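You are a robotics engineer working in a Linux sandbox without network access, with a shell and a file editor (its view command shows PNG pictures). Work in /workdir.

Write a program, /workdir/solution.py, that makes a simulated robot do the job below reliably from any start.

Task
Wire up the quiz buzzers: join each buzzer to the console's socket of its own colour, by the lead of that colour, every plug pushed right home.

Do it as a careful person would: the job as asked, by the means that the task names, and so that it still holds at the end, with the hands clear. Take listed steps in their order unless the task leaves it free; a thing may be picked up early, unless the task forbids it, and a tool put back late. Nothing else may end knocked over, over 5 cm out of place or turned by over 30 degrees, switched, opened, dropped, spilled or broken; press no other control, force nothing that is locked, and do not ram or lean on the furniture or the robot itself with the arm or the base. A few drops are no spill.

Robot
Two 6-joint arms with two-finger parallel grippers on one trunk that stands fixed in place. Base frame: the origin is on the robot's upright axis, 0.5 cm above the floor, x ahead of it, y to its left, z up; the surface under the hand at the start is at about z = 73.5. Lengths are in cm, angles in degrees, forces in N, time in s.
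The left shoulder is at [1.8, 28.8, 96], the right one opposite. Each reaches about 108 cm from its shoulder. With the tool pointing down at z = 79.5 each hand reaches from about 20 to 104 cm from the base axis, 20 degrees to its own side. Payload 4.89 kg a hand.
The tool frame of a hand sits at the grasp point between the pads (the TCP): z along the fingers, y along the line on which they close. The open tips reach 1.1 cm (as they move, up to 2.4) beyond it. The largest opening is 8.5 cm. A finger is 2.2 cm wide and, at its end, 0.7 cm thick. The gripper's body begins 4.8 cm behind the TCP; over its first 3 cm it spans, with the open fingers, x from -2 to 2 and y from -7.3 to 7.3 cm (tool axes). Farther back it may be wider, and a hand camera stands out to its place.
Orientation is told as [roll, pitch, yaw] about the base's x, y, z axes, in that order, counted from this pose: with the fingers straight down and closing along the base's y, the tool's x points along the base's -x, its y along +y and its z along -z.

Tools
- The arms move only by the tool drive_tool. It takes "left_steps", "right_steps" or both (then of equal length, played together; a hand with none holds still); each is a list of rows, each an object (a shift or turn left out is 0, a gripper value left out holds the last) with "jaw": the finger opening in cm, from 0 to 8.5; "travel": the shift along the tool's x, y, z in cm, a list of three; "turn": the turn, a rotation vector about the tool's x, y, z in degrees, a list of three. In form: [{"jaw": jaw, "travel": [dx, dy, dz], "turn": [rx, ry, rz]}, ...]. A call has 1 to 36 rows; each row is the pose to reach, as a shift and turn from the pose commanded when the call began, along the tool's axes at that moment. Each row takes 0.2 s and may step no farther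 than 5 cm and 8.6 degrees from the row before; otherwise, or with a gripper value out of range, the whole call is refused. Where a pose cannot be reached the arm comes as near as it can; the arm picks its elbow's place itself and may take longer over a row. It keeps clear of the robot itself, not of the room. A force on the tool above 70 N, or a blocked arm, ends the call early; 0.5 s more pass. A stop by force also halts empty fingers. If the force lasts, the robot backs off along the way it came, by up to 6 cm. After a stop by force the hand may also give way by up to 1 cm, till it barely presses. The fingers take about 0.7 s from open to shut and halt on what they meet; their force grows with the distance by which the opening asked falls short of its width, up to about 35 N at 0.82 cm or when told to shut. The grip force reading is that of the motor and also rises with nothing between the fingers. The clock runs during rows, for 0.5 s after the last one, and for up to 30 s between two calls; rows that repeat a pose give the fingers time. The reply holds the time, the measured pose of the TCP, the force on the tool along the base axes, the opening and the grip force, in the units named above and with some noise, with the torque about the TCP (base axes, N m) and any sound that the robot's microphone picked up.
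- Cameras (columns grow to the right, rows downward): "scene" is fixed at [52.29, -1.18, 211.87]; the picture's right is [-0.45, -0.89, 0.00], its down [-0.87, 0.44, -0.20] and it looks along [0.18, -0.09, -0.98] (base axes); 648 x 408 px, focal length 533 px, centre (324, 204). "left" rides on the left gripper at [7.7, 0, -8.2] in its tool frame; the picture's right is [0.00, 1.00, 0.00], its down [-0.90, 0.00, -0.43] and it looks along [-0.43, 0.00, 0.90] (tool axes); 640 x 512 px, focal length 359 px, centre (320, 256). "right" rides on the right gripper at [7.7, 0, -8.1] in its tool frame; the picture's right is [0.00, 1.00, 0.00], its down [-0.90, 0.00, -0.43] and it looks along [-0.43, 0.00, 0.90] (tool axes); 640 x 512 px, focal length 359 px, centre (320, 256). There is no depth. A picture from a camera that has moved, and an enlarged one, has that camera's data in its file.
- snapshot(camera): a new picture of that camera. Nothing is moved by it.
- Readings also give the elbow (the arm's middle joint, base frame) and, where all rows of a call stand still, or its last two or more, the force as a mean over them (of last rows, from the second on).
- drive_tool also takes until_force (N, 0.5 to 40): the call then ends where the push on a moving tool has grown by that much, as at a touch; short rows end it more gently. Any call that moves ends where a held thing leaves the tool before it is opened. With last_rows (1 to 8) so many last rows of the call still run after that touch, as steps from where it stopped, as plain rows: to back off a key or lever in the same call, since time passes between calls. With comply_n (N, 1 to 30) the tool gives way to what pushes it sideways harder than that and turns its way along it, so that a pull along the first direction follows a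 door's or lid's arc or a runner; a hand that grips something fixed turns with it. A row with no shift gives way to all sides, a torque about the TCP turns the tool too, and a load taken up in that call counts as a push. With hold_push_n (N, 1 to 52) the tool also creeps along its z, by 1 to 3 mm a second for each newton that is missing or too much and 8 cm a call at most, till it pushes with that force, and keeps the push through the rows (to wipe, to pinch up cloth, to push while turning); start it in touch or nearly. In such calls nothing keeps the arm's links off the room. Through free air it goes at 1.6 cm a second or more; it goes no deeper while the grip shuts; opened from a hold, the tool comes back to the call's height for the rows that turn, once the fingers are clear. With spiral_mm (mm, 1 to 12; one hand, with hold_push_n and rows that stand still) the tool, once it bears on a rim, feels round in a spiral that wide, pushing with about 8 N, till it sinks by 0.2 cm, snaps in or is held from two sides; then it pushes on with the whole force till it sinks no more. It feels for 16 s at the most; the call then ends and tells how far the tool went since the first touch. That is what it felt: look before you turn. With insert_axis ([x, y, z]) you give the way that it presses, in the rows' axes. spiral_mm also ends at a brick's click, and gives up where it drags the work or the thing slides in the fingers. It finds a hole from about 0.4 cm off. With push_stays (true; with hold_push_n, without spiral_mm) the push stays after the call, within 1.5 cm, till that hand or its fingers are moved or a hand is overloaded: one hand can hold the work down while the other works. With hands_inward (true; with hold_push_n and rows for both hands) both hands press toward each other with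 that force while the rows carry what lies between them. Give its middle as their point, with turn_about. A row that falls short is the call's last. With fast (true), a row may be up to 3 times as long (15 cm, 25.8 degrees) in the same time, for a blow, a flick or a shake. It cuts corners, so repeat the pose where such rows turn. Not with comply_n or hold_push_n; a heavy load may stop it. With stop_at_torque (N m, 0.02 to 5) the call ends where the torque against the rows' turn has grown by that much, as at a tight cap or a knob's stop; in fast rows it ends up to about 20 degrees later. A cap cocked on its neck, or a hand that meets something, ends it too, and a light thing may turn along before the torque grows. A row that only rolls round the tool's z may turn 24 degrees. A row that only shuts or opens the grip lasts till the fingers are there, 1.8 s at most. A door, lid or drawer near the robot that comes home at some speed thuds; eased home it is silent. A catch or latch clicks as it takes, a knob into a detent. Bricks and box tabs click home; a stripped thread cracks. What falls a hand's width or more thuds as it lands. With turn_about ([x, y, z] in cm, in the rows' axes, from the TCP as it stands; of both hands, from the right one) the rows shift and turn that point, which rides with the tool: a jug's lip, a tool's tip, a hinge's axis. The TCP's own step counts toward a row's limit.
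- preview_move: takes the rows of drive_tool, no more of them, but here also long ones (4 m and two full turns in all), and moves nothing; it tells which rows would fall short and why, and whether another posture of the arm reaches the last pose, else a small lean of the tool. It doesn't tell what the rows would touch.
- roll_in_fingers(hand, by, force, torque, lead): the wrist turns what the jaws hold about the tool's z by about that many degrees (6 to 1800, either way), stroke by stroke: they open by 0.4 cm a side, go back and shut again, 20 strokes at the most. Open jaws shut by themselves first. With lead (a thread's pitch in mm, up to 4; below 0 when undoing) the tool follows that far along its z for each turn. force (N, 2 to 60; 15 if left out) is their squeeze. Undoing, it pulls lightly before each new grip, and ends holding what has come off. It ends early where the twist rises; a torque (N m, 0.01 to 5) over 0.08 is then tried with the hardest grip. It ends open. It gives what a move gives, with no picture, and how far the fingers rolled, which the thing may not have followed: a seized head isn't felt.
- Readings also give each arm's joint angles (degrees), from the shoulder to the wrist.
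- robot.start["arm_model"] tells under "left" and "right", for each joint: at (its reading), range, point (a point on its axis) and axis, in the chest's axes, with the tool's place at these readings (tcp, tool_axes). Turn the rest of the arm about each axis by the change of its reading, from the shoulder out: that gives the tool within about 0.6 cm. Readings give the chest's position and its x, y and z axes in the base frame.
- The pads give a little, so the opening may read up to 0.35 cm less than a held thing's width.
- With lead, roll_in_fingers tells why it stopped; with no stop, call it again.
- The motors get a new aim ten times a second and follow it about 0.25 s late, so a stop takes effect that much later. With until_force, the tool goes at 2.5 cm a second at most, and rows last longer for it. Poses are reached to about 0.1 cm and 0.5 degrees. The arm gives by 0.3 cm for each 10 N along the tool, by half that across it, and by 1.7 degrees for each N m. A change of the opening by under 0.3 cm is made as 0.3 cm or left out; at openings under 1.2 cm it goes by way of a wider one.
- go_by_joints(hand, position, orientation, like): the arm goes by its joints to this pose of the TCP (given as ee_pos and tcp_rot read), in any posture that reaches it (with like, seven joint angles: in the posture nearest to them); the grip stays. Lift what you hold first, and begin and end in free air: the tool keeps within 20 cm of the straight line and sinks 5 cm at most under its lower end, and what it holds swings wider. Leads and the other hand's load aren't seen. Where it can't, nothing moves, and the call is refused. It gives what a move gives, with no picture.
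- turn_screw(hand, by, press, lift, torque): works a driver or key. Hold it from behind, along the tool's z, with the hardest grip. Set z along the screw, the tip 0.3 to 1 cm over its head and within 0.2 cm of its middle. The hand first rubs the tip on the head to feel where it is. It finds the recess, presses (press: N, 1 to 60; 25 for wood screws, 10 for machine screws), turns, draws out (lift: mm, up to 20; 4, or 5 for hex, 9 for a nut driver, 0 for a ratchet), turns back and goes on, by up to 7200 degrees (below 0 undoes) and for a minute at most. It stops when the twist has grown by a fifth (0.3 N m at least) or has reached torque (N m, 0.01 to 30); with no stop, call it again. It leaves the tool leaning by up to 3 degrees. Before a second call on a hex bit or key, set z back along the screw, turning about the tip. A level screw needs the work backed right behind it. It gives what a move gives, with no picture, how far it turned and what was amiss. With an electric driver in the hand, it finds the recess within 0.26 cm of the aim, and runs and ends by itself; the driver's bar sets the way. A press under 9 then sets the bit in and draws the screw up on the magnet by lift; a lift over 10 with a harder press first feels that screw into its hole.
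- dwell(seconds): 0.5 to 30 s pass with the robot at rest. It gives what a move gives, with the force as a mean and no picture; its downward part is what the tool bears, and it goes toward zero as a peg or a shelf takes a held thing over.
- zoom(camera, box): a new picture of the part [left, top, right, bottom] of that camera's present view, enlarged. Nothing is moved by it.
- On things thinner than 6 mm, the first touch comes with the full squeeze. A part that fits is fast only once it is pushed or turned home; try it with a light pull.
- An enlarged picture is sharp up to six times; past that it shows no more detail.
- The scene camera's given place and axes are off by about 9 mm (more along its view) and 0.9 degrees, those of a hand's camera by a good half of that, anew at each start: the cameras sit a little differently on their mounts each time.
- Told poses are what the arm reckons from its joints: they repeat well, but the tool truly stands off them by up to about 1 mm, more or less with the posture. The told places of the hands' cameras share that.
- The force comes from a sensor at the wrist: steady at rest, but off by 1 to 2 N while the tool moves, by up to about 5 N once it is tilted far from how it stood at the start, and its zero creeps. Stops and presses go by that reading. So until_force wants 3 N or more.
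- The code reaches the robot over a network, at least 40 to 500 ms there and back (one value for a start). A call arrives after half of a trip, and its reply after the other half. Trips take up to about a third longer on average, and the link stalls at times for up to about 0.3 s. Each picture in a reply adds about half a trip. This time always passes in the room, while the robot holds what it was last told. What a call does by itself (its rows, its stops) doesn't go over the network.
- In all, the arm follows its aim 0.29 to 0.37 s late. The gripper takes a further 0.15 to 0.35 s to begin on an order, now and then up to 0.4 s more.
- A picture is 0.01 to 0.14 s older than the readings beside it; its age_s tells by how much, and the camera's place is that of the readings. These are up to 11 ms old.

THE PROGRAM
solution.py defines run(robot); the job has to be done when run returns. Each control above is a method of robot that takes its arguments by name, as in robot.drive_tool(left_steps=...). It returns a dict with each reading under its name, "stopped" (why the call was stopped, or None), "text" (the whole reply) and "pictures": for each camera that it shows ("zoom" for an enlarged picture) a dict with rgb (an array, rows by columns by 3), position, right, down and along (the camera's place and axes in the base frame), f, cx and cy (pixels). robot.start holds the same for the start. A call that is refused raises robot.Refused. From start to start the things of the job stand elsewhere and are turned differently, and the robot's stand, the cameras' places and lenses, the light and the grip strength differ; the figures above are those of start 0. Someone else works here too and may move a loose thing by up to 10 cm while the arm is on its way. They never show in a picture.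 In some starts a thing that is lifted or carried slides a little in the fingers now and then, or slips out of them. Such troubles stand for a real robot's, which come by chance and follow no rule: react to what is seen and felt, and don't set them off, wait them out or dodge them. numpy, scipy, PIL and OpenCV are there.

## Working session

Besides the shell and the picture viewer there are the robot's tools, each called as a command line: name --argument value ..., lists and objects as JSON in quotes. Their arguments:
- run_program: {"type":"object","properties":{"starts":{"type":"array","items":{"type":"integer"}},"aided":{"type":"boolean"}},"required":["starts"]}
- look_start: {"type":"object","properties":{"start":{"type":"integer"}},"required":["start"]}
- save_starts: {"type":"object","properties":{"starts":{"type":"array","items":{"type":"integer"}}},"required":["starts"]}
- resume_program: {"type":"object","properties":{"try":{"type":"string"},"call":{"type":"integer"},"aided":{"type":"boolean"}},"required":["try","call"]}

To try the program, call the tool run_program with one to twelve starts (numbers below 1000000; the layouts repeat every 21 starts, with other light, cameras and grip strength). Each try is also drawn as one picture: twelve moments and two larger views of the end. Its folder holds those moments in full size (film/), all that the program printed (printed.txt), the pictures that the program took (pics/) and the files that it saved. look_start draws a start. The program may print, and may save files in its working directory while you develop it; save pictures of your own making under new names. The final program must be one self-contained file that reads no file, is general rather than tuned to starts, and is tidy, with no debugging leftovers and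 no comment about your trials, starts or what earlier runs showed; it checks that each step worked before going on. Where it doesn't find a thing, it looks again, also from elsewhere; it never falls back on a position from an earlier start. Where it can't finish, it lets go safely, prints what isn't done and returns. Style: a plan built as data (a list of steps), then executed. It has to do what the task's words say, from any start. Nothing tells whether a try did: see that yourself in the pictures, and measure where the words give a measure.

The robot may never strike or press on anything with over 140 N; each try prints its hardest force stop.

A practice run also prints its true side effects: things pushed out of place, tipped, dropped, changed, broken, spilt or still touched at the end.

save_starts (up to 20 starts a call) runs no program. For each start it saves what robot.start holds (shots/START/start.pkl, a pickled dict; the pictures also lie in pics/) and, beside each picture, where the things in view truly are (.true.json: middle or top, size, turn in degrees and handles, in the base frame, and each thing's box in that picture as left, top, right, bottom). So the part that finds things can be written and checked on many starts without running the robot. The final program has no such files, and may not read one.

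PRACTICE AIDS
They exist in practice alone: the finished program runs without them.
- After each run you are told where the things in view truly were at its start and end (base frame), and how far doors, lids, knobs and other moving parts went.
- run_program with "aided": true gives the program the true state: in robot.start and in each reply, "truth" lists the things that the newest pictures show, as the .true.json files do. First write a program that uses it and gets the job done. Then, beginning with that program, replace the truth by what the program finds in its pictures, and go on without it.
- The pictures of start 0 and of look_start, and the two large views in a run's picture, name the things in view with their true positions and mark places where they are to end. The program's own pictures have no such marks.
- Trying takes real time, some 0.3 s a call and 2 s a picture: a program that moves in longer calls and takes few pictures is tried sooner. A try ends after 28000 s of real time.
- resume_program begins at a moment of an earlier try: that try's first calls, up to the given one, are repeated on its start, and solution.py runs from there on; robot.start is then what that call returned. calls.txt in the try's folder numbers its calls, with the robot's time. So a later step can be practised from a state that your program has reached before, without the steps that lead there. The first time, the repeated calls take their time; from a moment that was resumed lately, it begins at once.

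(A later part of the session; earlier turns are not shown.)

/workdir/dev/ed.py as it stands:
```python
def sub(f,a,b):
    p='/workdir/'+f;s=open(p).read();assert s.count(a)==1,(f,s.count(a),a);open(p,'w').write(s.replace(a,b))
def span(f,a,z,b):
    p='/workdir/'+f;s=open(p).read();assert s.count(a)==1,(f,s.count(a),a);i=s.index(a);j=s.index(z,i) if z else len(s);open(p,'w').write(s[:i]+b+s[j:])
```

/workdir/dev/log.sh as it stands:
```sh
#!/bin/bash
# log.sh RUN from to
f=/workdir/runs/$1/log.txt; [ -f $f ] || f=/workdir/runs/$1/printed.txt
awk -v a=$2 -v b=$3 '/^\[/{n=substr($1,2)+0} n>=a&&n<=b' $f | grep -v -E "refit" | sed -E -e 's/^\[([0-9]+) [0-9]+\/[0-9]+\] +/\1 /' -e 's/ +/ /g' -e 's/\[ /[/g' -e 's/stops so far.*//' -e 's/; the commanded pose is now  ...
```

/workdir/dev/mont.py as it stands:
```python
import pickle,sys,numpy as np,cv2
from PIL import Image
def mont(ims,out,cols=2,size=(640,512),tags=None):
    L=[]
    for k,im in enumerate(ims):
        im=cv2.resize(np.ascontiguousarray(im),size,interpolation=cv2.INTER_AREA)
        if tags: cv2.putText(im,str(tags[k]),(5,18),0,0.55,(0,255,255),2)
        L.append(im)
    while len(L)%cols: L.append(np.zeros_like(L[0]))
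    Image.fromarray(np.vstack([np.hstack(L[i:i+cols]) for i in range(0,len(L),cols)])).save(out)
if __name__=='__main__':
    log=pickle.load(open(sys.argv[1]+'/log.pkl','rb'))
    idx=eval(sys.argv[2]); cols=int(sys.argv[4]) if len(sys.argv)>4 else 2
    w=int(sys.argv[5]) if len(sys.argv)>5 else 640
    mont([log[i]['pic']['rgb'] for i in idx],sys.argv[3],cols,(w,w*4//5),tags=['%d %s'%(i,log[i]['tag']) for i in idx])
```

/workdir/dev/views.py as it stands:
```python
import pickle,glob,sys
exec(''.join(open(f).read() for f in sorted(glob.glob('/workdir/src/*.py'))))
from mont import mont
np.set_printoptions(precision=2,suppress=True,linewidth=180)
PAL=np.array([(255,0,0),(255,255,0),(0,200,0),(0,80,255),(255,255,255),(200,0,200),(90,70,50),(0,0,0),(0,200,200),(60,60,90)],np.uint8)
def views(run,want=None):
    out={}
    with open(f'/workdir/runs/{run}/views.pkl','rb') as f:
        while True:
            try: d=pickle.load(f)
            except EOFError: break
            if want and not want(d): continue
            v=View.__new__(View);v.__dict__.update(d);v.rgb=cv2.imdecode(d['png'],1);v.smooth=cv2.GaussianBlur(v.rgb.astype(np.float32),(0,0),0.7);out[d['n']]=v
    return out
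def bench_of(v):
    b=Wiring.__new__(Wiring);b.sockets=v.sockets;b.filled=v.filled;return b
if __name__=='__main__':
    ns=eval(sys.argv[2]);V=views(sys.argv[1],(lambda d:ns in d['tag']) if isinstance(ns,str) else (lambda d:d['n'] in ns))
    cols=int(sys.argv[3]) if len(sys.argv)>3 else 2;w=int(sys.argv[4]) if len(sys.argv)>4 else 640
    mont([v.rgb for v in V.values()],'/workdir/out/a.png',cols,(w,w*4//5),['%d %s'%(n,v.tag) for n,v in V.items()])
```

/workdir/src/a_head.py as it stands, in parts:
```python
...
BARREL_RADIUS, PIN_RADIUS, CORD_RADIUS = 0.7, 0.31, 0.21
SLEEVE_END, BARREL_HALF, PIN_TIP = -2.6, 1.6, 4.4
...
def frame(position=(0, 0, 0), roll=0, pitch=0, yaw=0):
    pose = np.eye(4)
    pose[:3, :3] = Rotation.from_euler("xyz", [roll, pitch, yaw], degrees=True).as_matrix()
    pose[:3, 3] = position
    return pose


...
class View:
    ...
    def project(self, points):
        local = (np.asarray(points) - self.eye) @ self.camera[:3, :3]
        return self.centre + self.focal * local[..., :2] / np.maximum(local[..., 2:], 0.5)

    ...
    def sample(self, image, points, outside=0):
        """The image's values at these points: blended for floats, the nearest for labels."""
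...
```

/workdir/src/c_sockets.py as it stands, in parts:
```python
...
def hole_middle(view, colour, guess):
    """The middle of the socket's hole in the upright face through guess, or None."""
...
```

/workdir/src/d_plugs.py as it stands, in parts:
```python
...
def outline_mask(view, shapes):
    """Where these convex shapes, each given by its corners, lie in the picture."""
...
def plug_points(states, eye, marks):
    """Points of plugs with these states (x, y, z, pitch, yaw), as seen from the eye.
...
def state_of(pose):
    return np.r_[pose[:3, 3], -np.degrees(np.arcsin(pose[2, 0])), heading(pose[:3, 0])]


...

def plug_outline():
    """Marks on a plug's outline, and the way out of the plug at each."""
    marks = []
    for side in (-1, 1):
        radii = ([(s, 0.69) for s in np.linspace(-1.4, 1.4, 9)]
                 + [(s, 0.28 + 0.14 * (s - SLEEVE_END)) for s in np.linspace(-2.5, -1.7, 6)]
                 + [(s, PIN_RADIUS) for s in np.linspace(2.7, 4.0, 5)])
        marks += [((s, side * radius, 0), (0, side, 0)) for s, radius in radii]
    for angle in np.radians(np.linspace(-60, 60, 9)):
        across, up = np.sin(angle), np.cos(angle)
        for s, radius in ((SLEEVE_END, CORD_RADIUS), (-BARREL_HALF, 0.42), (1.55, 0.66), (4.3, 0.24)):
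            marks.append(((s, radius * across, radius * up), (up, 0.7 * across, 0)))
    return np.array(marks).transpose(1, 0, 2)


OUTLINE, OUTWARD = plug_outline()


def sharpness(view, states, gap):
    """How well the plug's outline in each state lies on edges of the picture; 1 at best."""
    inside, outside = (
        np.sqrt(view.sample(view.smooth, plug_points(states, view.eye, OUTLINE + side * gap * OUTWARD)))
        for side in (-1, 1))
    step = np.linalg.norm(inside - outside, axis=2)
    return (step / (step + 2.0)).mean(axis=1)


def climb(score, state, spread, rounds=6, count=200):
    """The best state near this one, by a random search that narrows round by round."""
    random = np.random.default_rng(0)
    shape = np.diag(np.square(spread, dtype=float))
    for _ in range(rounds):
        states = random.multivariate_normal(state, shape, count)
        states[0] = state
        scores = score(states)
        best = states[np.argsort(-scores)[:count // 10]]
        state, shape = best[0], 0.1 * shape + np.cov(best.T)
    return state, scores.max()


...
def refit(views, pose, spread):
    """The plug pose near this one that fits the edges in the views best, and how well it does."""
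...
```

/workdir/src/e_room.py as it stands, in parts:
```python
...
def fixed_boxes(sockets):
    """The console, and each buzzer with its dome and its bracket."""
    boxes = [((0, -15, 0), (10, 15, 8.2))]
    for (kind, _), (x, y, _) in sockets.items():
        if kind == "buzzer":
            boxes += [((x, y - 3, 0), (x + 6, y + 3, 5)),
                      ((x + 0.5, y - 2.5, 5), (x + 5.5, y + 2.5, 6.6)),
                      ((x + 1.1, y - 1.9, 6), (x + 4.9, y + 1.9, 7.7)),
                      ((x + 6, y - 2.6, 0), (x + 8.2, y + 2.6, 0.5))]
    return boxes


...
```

View /workdir/out/a.png

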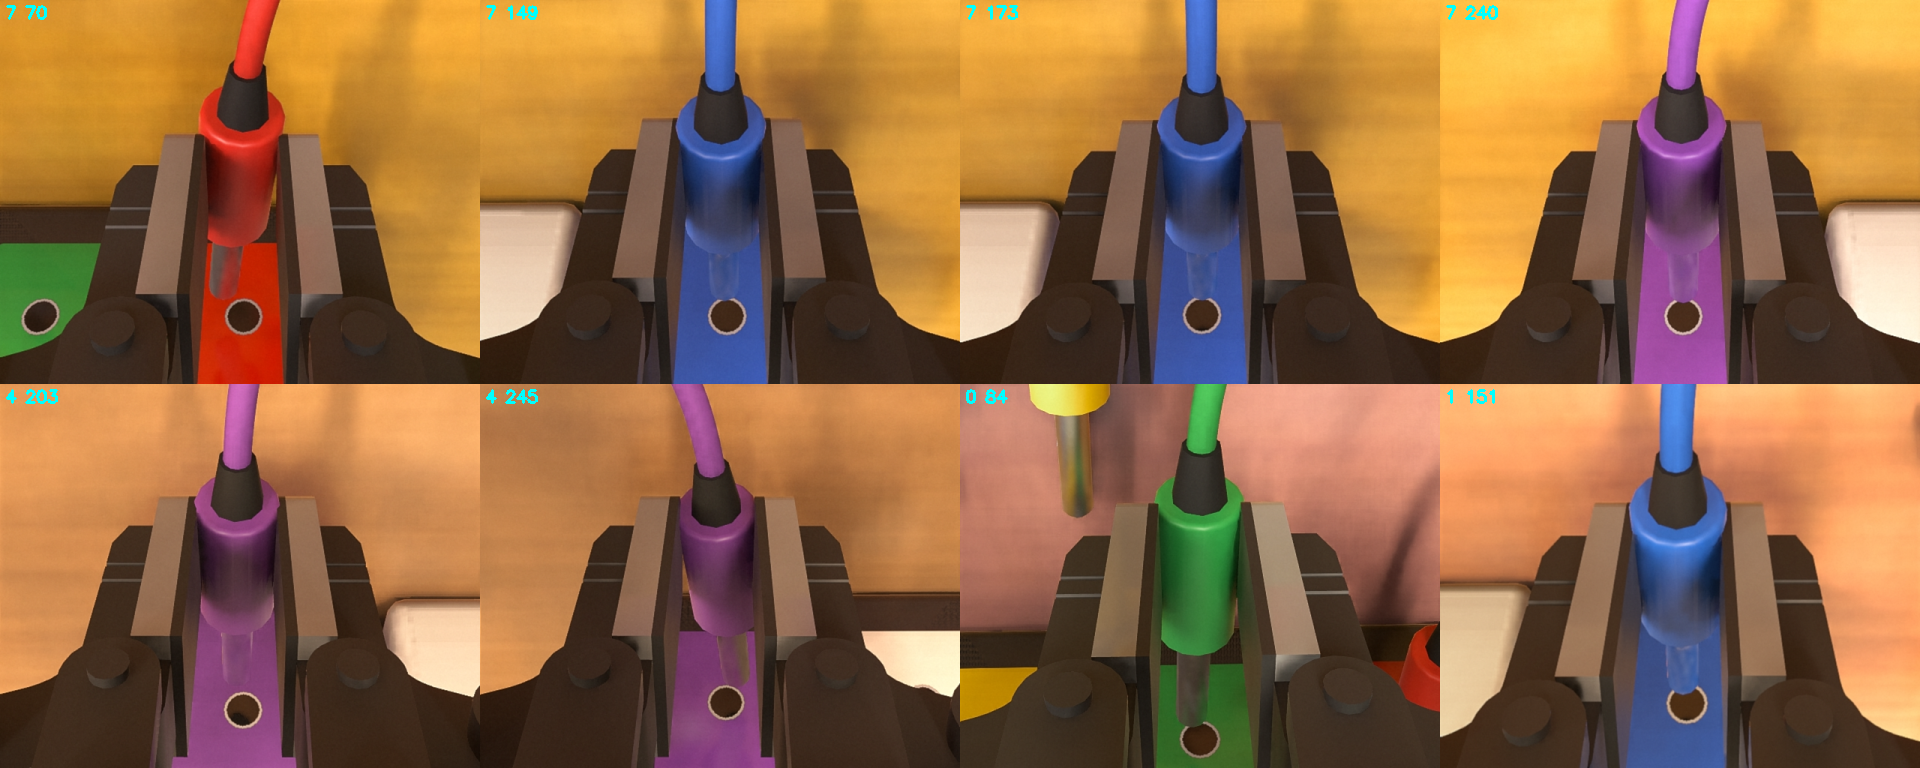

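```bash
cd /workdir/dev && for r in 0 1 4 7; do echo "== $r"; ./log.sh 009_start$r 0 9999 | grep -E " aim \(|hold_" | sed -E 's/\{hold_: ([0-9]+), spira: 4\}/P\1/; s/stopped in row 10 : //; s/ F \[.*\] w / w /' | awk '/ aim /{printf "\n%s", $0; next} {sub(/^.* w /,""); printf " | %s", substr($0,1,60)}' | sed -E 's/aim //; s/buzzer, /b/; s/console, /c/; s/heard: //g; s/SANK went: //g'; echo; done
```

```text
== 0

34 (bgreen) [0. 0.02 0.02] [-15.54 25.58 3.06 -1.6 0.45] bite 1.15 | 1.43 [2.14, -0.49, -0.08] snap
50 (bred) [0. 0.02 0.03] [-15.55 39.15 3.22 -0.45 0.16] bite 1.80 | 1.43 [2.66, -0.58, -0.06] snap
68 (cred) [0. -0.01 0.01] [-5.61 11.93 3.12 -0.84 0.31] bite 1.45 | 1.43 [2.7, -0.57, -0.06] snap
98 (cgreen) [0. -0.01 0.01] [-5.57 7.18 3.22 -0.15 -0.14] bite 1.70 | 1.4 [2.56, -0.54, -0.05] snap
115 (byellow) [0. 0.02 0.05] [-15.51 32.39 3.17 -0.8 0.09] bite 1.85 | 1.43 [2.79, -0.61, -0.07] snap
132 (cyellow) [0. -0.02 -0.02] [-5.67 2.25 3.08 -0.81 -0.35] bite 1.40 | 1.43 [1.86, -0.33, -0.05] snap
159 (bblue) [0. 0.01 0. ] [-15.53 -25.69 3.39 -7.04 -0.08] bite 2.20 | 1.4 [3.74, -0.93, 0.2] snap
175 (bpurple) [0. -0.02 -0.03] [-15.37 -39.22 3.25 -8.14 0.09] bite 1.55 | 1.4 [3.93, -0.62, 1.63] | 1.4 [0.84, -0.48, 1.16]
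202 (bpurple) [0. -0.02 -0.01] [-15.51 -39.25 3.37 -7.29 0.02] bite 2.20 | 1.4 [3.83, -0.91, 0.14] snap
219 (cpurple) [0. -0.01 -0.01] [-5.68 -12.05 3.25 -0.5 0.25] bite 1.90 | 1.43 [2.43, -0.47, 0.06] snap
235 (bwhite) [0. 0. -0.02] [-15.34 -32.47 3.35 -6.1 0.38] bite 2.15 | 1.43 went: [0.95, -0.14, 0.07]
239 (bwhite) [0. -0.01 -0. ] [-15.28 -32.41 4.12 3.35 -0.21] bite 1.85 | 1.43 went: [0.74, -0.59, 0.78] | 1.43 [2.34, -0.45, 1.13]
273 (bwhite) [0. -0.02 -0.01] [-15.41 -32.43 3.22 -8.47 -0.3 ] bite 1.90 | 1.4 went: [0.64, -0.14, -0.22]
297 (bwhite) [0. 0.01 0. ] [-15.4 -32.44 3.26 -7.62 0.17] bite 1.85 | 1.43 went: [0.3, -0.53, -0.02]
301 (bwhite) [0. -0.01 -0.02] [-15.76 -32.81 3.09 23.07 0.94] bite 1.70 | 1.43 [2.31, -0.51, 0.12] snap
318 (cwhite) [0. -0.01 0. ] [-5.66 -7.24 3.06 8.01 -0.08] bite 1.30 | 1.4 [2.31, -0.49, 0.03] snap | 1.4 [0.96, -0.17, 0.11]  | 1.4 [0.66, -0.11, 0.06] 
402 (cblue) [0. -0. -0.01] [-5.51 -2.38 3.25 0.84 1.4 ] bite 1.20 | 1.4 [2.49, -0.55, -0.05] snap 
== 1

36 (bgreen) [0. 0.03 0.02] [-15.5 25.63 3.08 -0.92 0.69] bite 1.65 | 1.43 [2.78, 0.66, -0.08] snap
53 (bred) [0. 0.02 0. ] [-15.58 39.25 3.25 -0.76 0.49] bite 1.75 | 1.41 [2.87, 0.62, -0.04] snap
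80 (cred) [0. 0.01 0.02] [-5.75 12.03 3.16 -0.61 0.11] bite 1.65 | 1.41 [2.2, 0.5, 0.08] snap
97 (cgreen) [0. 0.01 0.02] [-5.41 7.31 3.19 -0.23 -0.02] bite 1.50 | 1.43 [2.7, 0.64, 0.03] snap
114 (byellow) [0. 0.02 0. ] [-15.4 32.46 3.14 -0.65 -0.07] bite 1.35 | 1.43 [2.75, 0.63, -0.06] snap
131 (cyellow) [0. -0. 0.05] [-5.43 2.41 3.09 -2.9 0.21] bite 1.35 | 1.43 [2.92, 0.78, -0.14] snap
169 (bblue) [0. -0. -0.06] [-15.81 -25.66 3.18 -0.91 -0.52] bite 0.55 | 1.41 [2.53, 0.58, 0.15] snap
188 (bpurple) [0. 0.02 0.02] [-15.61 -39.29 3.21 -1.34 0.07] bite 0.35 | 1.43 [2.97, 0.66, -0.04] snap
206 (cpurple) [0. 0.03 0. ] [-5.68 -11.99 3.27 -0.32 -0.15] bite 1.75 | 1.43 [2.61, 0.58, 0.04] snap
226 (bwhite) [0. 0. -0.05] [-15.64 -32.43 3.31 -6.19 0.62] bite 0.40 | 1.43 went: [0.11, 0.06, -0.02]
230 (bwhite) [0. 0.02 -0.11] [-15.83 -32.45 3.2 11.31 -0.65] bite 0.80 | 1.43 [3.42, 0.79, 0.18] snap
247 (cwhite) [0. 0.02 0.01] [-5.63 -7.14 3.19 -0.01 0.3 ] bite 1.85 | 1.43 [2.75, 0.63, -0.07] snap
353 (cblue) [0. 0.01 0.02] [-5.66 -2.36 3.21 -0.12 0.74] bite 1.65 | 1.43 [2.71, 0.57, 0.04] snap
== 4

40 (bgreen) [0. 0. 0.03] [-15.77 25.44 3.3 -0.42 -0.19] bite 2.00 | 1.45 [2.28, -0.63, 0.16] snap
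56 (bred) [0. -0.02 0.01] [-15.63 39.16 3.11 -0.79 0.32] bite 1.65 | 1.45 [2.78, -0.72, -0.08] snap
73 (cred) [0. 0.02 -0.03] [-5.61 11.95 3.15 -0.14 0.14] bite 1.60 | 1.45 [2.69, -0.67, -0.01] snap
154 (byellow) [0. -0.03 0.03] [-15.48 32.41 3.22 -0.99 -0.21] bite 1.55 | 1.45 [2.16, -0.56, -0.07] snap
171 (cyellow) [0. 0. -0.01] [-5.64 2.32 3.11 -0.31 -0.26] bite 1.10 | 1.45 [2.68, -0.66, -0.03] snap
187 (bblue) [0. -0.01 0.01] [-15.57 -25.64 3.11 -3.13 -0.6 ] bite 1.90 | 1.4 [3.36, -0.89, -0.06] snap
203 (bpurple) [0. 0.01 -0.01] [-15.32 -39.33 3.07 -9.65 0.69] bite 1.70 | 1.4 went: [0.71, 0.14, -0.02]
226 (bpurple) [0. 0.02 0.01] [-15.54 -39.24 3.3 -7.68 -0.19] bite 2.20 | 1.4 [3.76, -0.98, -0.01] snap
258 (cpurple) [0. -0. -0.01] [-5.59 -12.11 3.15 -0.75 -0.03] bite 1.25 | 1.45 [2.14, -0.55, -0.01] snap
274 (bwhite) [0. 0.02 0.01] [-15.43 -32.51 3.29 -6.93 0.07] bite 2.05 | 1.45 went: [0.21, -0.15, 0.09]
278 (bwhite) [0. 0.01 0. ] [-15.75 -32.49 3.22 18.31 -0.18] bite 1.65 | 1.45 [1.99, -0.5, 0.15] snap
294 (cwhite) [0. -0. -0.02] [-5.52 -7.31 3.04 -1.11 0.45] bite 1.05 | 1.45 [2.67, -0.69, -0.17] snap
310 (cblue) [0. 0.01 0. ] [-5.46 -2.49 2.99 -0.68 0.04] bite 1.40 | 1.45 [2.12, -0.53, -0.12] snap
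396 (cgreen) [0. 0. -0.01] [-5.67 7.1 3.21 -0.61 0.01] bite 1.50 | 1.45 [2.26, -0.6, 0.21] | 1.45 [0.18, -0.02, 0.11]
== 7

34 (bgreen) [0. -0.07 0.1 ] [-15.75 25.56 3.26 -0.58 0.54] bite 1.20 | 1.45 [2.87, -0.58, 0.0] snap
50 (bred) [0. -0.07 0.02] [-15.53 39.16 3.17 -0.8 0.07] bite 1.55 | 1.45 [2.28, -0.46, 0.01] snap
83 (cred) [0. 0.01 -0.01] [-5.44 12.03 3.01 -1.62 0.34] bite 1.50 | 1.45 [2.48, -0.43, -0.07] snap
99 (cgreen) [0. -0.01 -0. ] [-5.7 7.22 3.18 -0.16 -0.43] bite 1.55 | 1.45 [2.03, -0.34, 0.03] snap
116 (byellow) [0. -0.06 0.01] [-15.59 32.4 3.12 -1.11 0.15] bite 1.45 | 1.45 [2.79, -0.55, -0.09] snap
133 (cyellow) [0. 0.01 0. ] [-5.76 2.37 2.96 -3.93 -1.02] bite 1.10 | 1.39 [2.35, -0.44, 0.06] snap
149 (bblue) [0. -0.02 0. ] [-15.48 -25.66 3.31 -7.08 0.36] bite 2.10 | 1.45 went: [0.74, 0.1, -0.25]
173 (bblue) [0. 0. -0.] [-15.36 -25.59 3.28 -7.04 -0.3 ] bite 1.50 | 1.39 [4.0, -0.32, 1.67] | 1.39 [1.08, 0.02, 1.27]
200 (bblue) [0. -0.02 0. ] [-15.34 -25.57 3.21 -7.58 0.07] bite 1.45 | 1.45 went: [1.04, 0.12, -0.01]
224 (bblue) [0. -0.01 0.02] [-15.64 -25.51 3.25 -0.78 0.42] bite 1.95 | 1.45 [2.82, -0.56, 0.28] snap
240 (bpurple) [0. 0.01 0.02] [-15.57 -39.14 3.37 -6.96 -0.37] bite 1.85 | 1.39 [3.95, -0.45, 1.6] | 1.39 [0.86, -0.38, 1.21]
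302 (bpurple) [0. 0. 0.03] [-15.43 -39.19 3.32 -7. -0.01] bite 2.15 | 1.39 [3.78, -0.74, 0.09] snap
328 (cpurple) [0. 0.03 0. ] [-5.66 -11.95 3.18 -0.58 0.35] bite 1.50 | 1.45 [2.82, -0.61, -0.03] snap
346 (bwhite) [0. -0.01 0.03] [-15.38 -32.37 3.29 -6.77 -0.04] bite 1.95 | 1.45 went: [1.07, -0.02, -0.06]
350 (bwhite) [0. -0.01 0.01] [-14.79 -32.4 3.43 -1.95 -0.13] bite 1.35 | 1.45 [3.1, -0.77, 1.73] | 1.45 went: [-0.08, -0.55, 0.88]
377 (bwhite) [0. -0. 0.01] [-15.46 -32.32 3.27 -7.42 -0.44] bite 2.20 | 1.39 [3.45, -0.64, 0.14] | 1.45 [0.05, 0.02, 0.0] | 1.39 [0.38, -0.1, 0.02] snap
426 (cwhite) [0. 0. 0.] [-5.54 -7.23 2.98 -1. -0.17] bite 1.25 | 1.45 [1.93, -0.53, -0.14] | 1.45 [1.21, -0.23, 0.05] snap
```

```bash
cd /workdir/dev && cat > t5.py <<'EOF'
from views import *
import time
def painted_over(view, hole):
    ring = hole + 0.47*np.array([(0,np.cos(a),np.sin(a)) for a in np.linspace(0,2*np.pi,24)])
    view = copy.copy(view)
    rgb = cv2.inpaint(view.rgb, outline_mask(view,[ring]).astype(np.uint8), 3, cv2.INPAINT_NS)
    view.smooth = cv2.GaussianBlur(rgb.astype(np.float32),(0,0),0.7)
    return view
ims=[];tags=[]
for r in ('0','1','4','7'):
    V=views('009_start'+r,lambda d:d['tag'].startswith('aim'))
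    for n,v in V.items():
        t=v.tool
        name,s=min(v.sockets.items(),key=lambda kv:np.linalg.norm(kv[1]-(6,0,0)-t[:3,3]))
        guess=frame(s-(PIN_TIP+1.3,0,0))
        hole=hole_middle(v,name[1],s);hole=s if hole is None else hole
        w=painted_over(v,hole)
        guesses=[guess@frame((x,0,z),pitch=p) for x,z,p in ((0,0,0),(-0.8,0,0),(0.8,0,0),(0,0.5,0),(0,0,-12),(0,0,12))]
        fits=[refit([w],g,(0.4,0.12,0.25,4,2.5)) for g in guesses]
        k=int(np.argmax([f[1]+0.04*(i==0) for i,f in enumerate(fits)]));p,f=fits[k]
        st=state_of(p);st[:3]-=guess[:3,3]
        if abs(st[3]+0.7)>1.2 or k or abs(st[4])>1.5:
            print(r,n,name[0][0],name[1],k,st,'%.2f'%f)
            im=w.smooth.astype(np.uint8).copy()
            for q in w.project(plug_points(state_of(p)[None],w.eye,OUTLINE))[0]: cv2.circle(im,tuple(q.round().astype(int)),2,(0,255,255),-1)
            ims.append(im[:,120:520]);tags.append('%s %d'%(r,n))
mont(ims[:24],'/workdir/out/a.png',8,(240,307),tags)
EOF
time python3 t5.py
```

```text
0 84 c green 0 [-0.02 -0.05  0.21  0.4  -1.69] 0.59
0 98 c green 0 [-0.12 -0.01  0.18  1.42 -0.11] 0.59
0 175 b purple 0 [-0.03 -0.04 -0.03  0.72  0.03] 0.56
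0 202 b purple 0 [-0.17 -0.03  0.1   1.38 -0.02] 0.56
0 219 c purple 0 [-0.08 -0.04  0.03  1.2   0.4 ] 0.61
0 239 b white 3 [ 0.11 -0.06  1.16 -2.67  4.17] 0.42
0 277 b white 4 [ -0.05  -0.09  -0.22 -21.26   1.95] 0.48
0 301 b white 5 [-0.06 -0.4  -0.11 23.05  0.97] 0.64
0 318 c white 0 [-0.15 -0.03 -0.03  8.26 -0.01] 0.58
0 402 c blue 0 [-0.    0.05  0.15  2.25  1.45] 0.62
1 53 b red 0 [-0.09  0.05  0.09  0.6   0.69] 0.61
1 97 c green 0 [0.1  0.08 0.08 0.72 0.17] 0.58
1 206 c purple 0 [-0.18 -0.02  0.15  1.49  0.07] 0.59
1 226 b white 0 [-0.47  0.13  0.16  3.09  3.56] 0.56
1 230 b white 5 [-0.45  0.12  0.2  13.92  2.67] 0.55
1 247 c white 0 [-0.01  0.04  0.01  0.64  0.36] 0.69
1 353 c blue 0 [-0.2   0.01  0.13  1.24  0.65] 0.61
4 73 c red 0 [-0.02 -0.03  0.05  0.62  0.11] 0.63
4 154 b yellow 0 [-0.01  0.    0.11  0.75 -0.17] 0.59
4 171 c yellow 0 [-0.07 -0.1   0.03  0.71 -0.42] 0.68
4 187 b blue 0 [-0.1  -0.02  0.05  1.79 -0.63] 0.59
4 203 b purple 3 [-0.23 -0.09 -0.    1.77 -0.28] 0.55
4 207 b purple 5 [ 0.05 -0.01  0.3  15.73 -9.9 ] 0.44
4 245 c purple 0 [-0.01 -0.08 -0.    0.14  3.74] 0.55
4 258 c purple 0 [-0.05 -0.09  0.06  1.05  0.08] 0.59
4 274 b white 0 [-0.03 -0.    0.04  2.36  2.07] 0.52
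4 278 b white 5 [-0.03 -0.04  0.03 18.28 -0.09] 0.60
4 310 c blue 0 [-0.04 -0.09  0.    0.94  0.02] 0.60
7 50 b red 0 [-0.03 -0.07  0.1   0.78  0.37] 0.58
7 70 c red 0 [ 0.06 -0.08 -0.17 -2.63 -4.65] 0.64
7 99 c green 0 [-0.15  0.01  0.05  0.99 -0.44] 0.58
7 116 b yellow 0 [-0.24 -0.04  0.12  0.9   0.3 ] 0.63
7 153 b blue 4 [  0.42  -0.07   0.31 -12.56  -8.87] 0.41
7 204 b blue 4 [  0.29  -0.04   0.54 -12.65  -6.29] 0.40
7 328 c purple 0 [-0.16  0.08  0.09  0.91  0.43] 0.57
7 346 b white 0 [-0.03  0.09  0.04  1.55  1.71] 0.53
7 350 b white 0 [-0.42 -0.07 -0.17  3.8   8.  ] 0.39
7 377 b white 0 [-0.14  0.08  0.05  1.16 -0.24] 0.57
real	0m16.257s
user	0m15.999s
sys	0m0.331s
```

View /workdir/out/a.png

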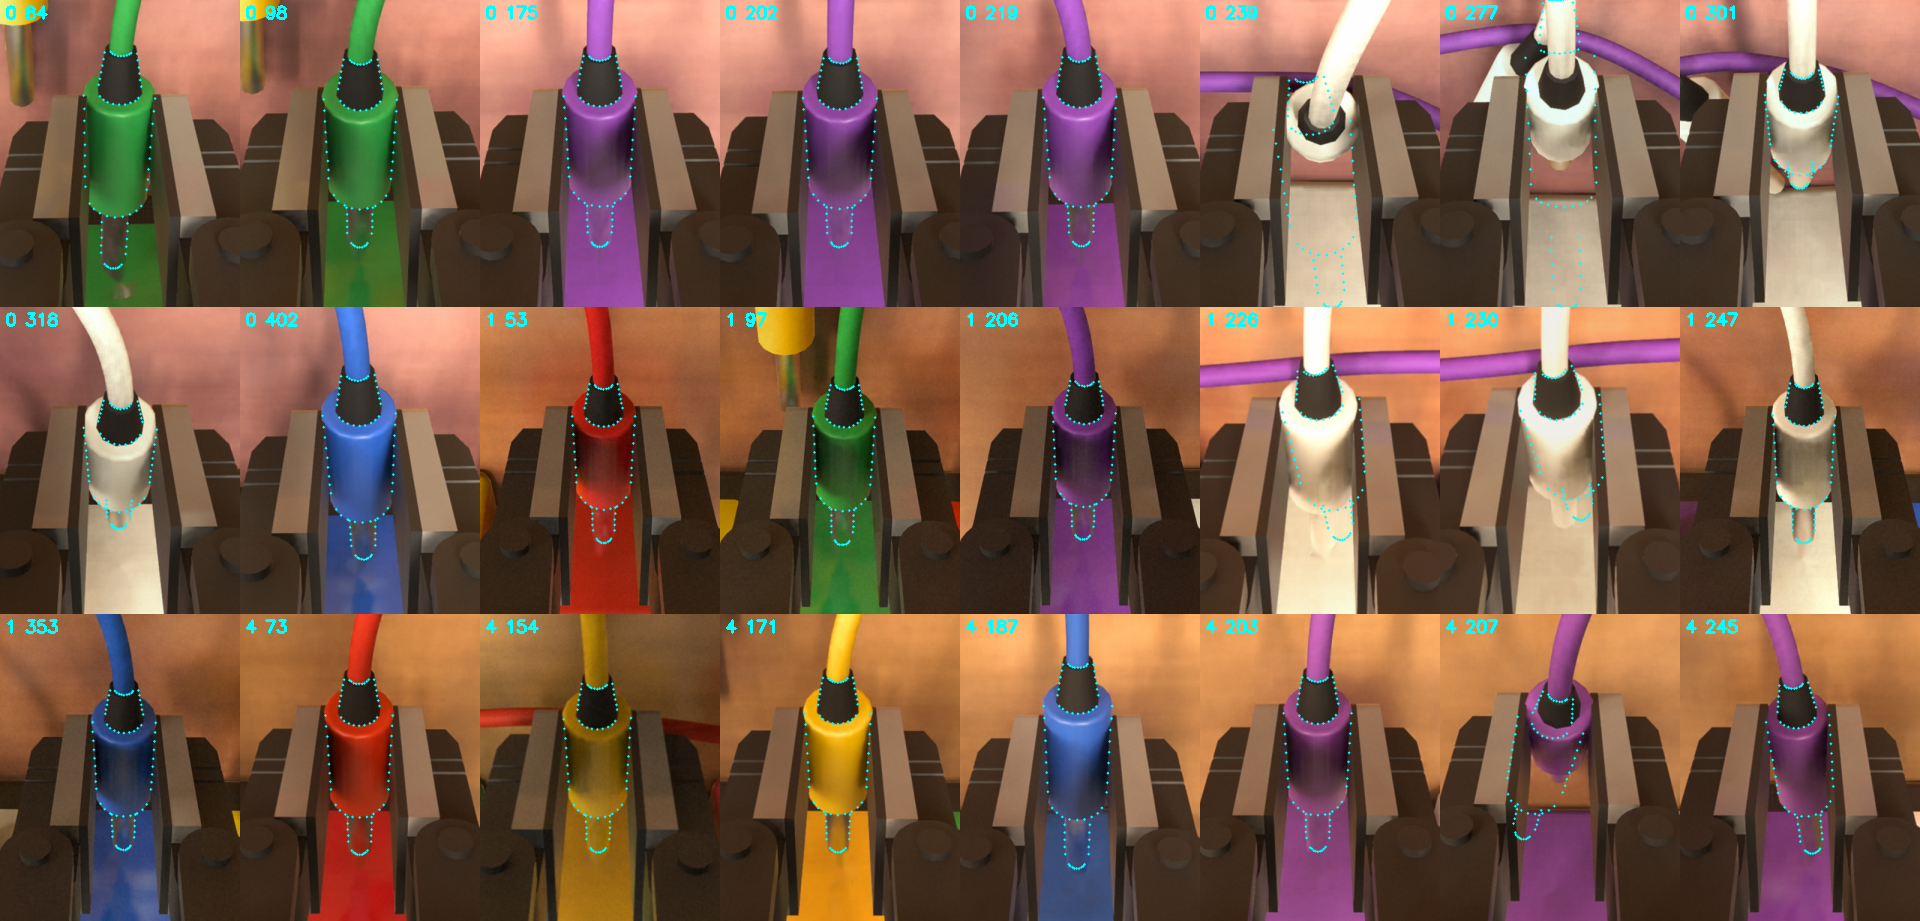

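```bash
cd /workdir/dev && cp -r ../src ../src_v1 && python3 - <<'EOF'
from ed import *
span('src/d_plugs.py','def plug_outline():','def climb(','''def plug_outline():
    """Marks on a plug's outline, right half then left half, and the way out of the plug at each."""
    radii = ([(s, 0.69) for s in np.linspace(-1.4, 1.4, 9)]
             + [(s, 0.28 + 0.14 * (s - SLEEVE_END)) for s in np.linspace(-2.5, -1.7, 6)]
             + [(s, PIN_RADIUS) for s in np.linspace(2.7, 4.0, 5)])
    marks = [((s, radius, 0), (0, 1, 0)) for s, radius in radii]
    for angle in np.radians(np.linspace(7, 60, 5)):
        across, up = np.sin(angle), np.cos(angle)
        for s, radius in ((SLEEVE_END, CORD_RADIUS), (-BARREL_HALF, 0.42), (1.55, 0.66), (4.3, 0.24)):
            marks.append(((s, radius * across, radius * up), (up, 0.7 * across, 0)))
    return np.vstack([np.multiply(marks, (1, -1, 1)), marks]).transpose(1, 0, 2)


OUTLINE, OUTWARD = plug_outline()


def sharpness(view, states, gap):
    """How well both halves of the plug's outline lie on edges of the picture; 1 at best."""
    inside, outside = (
        np.sqrt(view.sample(view.smooth, plug_points(states, view.eye, OUTLINE + side * gap * OUTWARD)))
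        for side in (-1, 1))
    step = np.linalg.norm(inside - outside, axis=2)
    right, left = np.split(step / (step + SAT), 2, axis=1)
    return (2 * right * left / (right + left + 1e-6)).mean(axis=1)
SAT=1.2

''')
EOF
python3 - <<'EOF'
import re
s=open('/workdir/dev/t5.py').read()
s=s.replace("(0,0,-12),(0,0,12))","(0,0,-12),(0,0,12),(0,0,24),(0,0,36))").replace("abs(st[3]+0.7)>1.2 or k or abs(st[4])>1.5","abs(st[3])>1.9 or abs(st[4])>1.2 or f<0.58 or name==('buzzer','white')")
open('/workdir/dev/t5.py','w').write(s)
EOF
python3 t5.py
```

```text
0 84 c green 0 [-0.02 -0.05  0.21  0.46 -1.61] 0.67
0 235 b white 0 [ 0.08 -0.07  0.08  0.42  0.33] 0.60
0 239 b white 7 [-0.76  0.06  0.03 38.33 -2.05] 0.58
0 273 b white 0 [-0.05 -0.03 -0.04  0.35 -0.31] 0.60
0 277 b white 7 [-0.04 -0.12 -0.45 28.41 -0.13] 0.68
0 297 b white 0 [ 0.06  0.02 -0.01  0.17  0.93] 0.59
0 301 b white 6 [ 0.06 -0.4  -0.22 22.73  1.03] 0.71
0 318 c white 0 [-0.15 -0.03 -0.03  8.27  0.18] 0.65
0 402 c blue 0 [0.01 0.05 0.15 2.18 1.38] 0.71
1 226 b white 0 [-0.3  -0.01 -0.02  4.45  0.43] 0.61
1 230 b white 0 [-0.15 -0.01  0.04 11.5  -0.82] 0.64
4 203 b purple 0 [-0.24 -0.09  0.    1.94 -0.22] 0.62
4 207 b purple 7 [-0.36  0.38 -0.11 29.55 -1.59] 0.62
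4 245 c purple 0 [-0.06 -0.08  0.03  0.48  3.84] 0.63
4 274 b white 0 [-0.15 -0.09  0.18  1.5   0.04] 0.62
4 278 b white 6 [-0.13 -0.04  0.13 18.37  0.07] 0.67
7 34 b green 0 [-0.01 -0.03  0.05 -0.45  0.65] 0.58
7 70 c red 0 [ 0.13 -0.08 -0.22 -2.85 -4.75] 0.72
7 133 c yellow 0 [-0.25 -0.01 -0.14 -2.08 -1.  ] 0.75
7 153 b blue 6 [-0.04  0.25 -0.3  31.39 -2.37] 0.59
7 204 b blue 5 [ 0.    0.32  0.06 19.49 -0.41] 0.48
7 346 b white 0 [-0.03  0.02  0.07  0.61  0.08] 0.59
7 350 b white 7 [-0.6   0.01  0.14 34.66 -0.16] 0.55
7 377 b white 0 [-0.2   0.08  0.09  1.55 -0.25] 0.63
```

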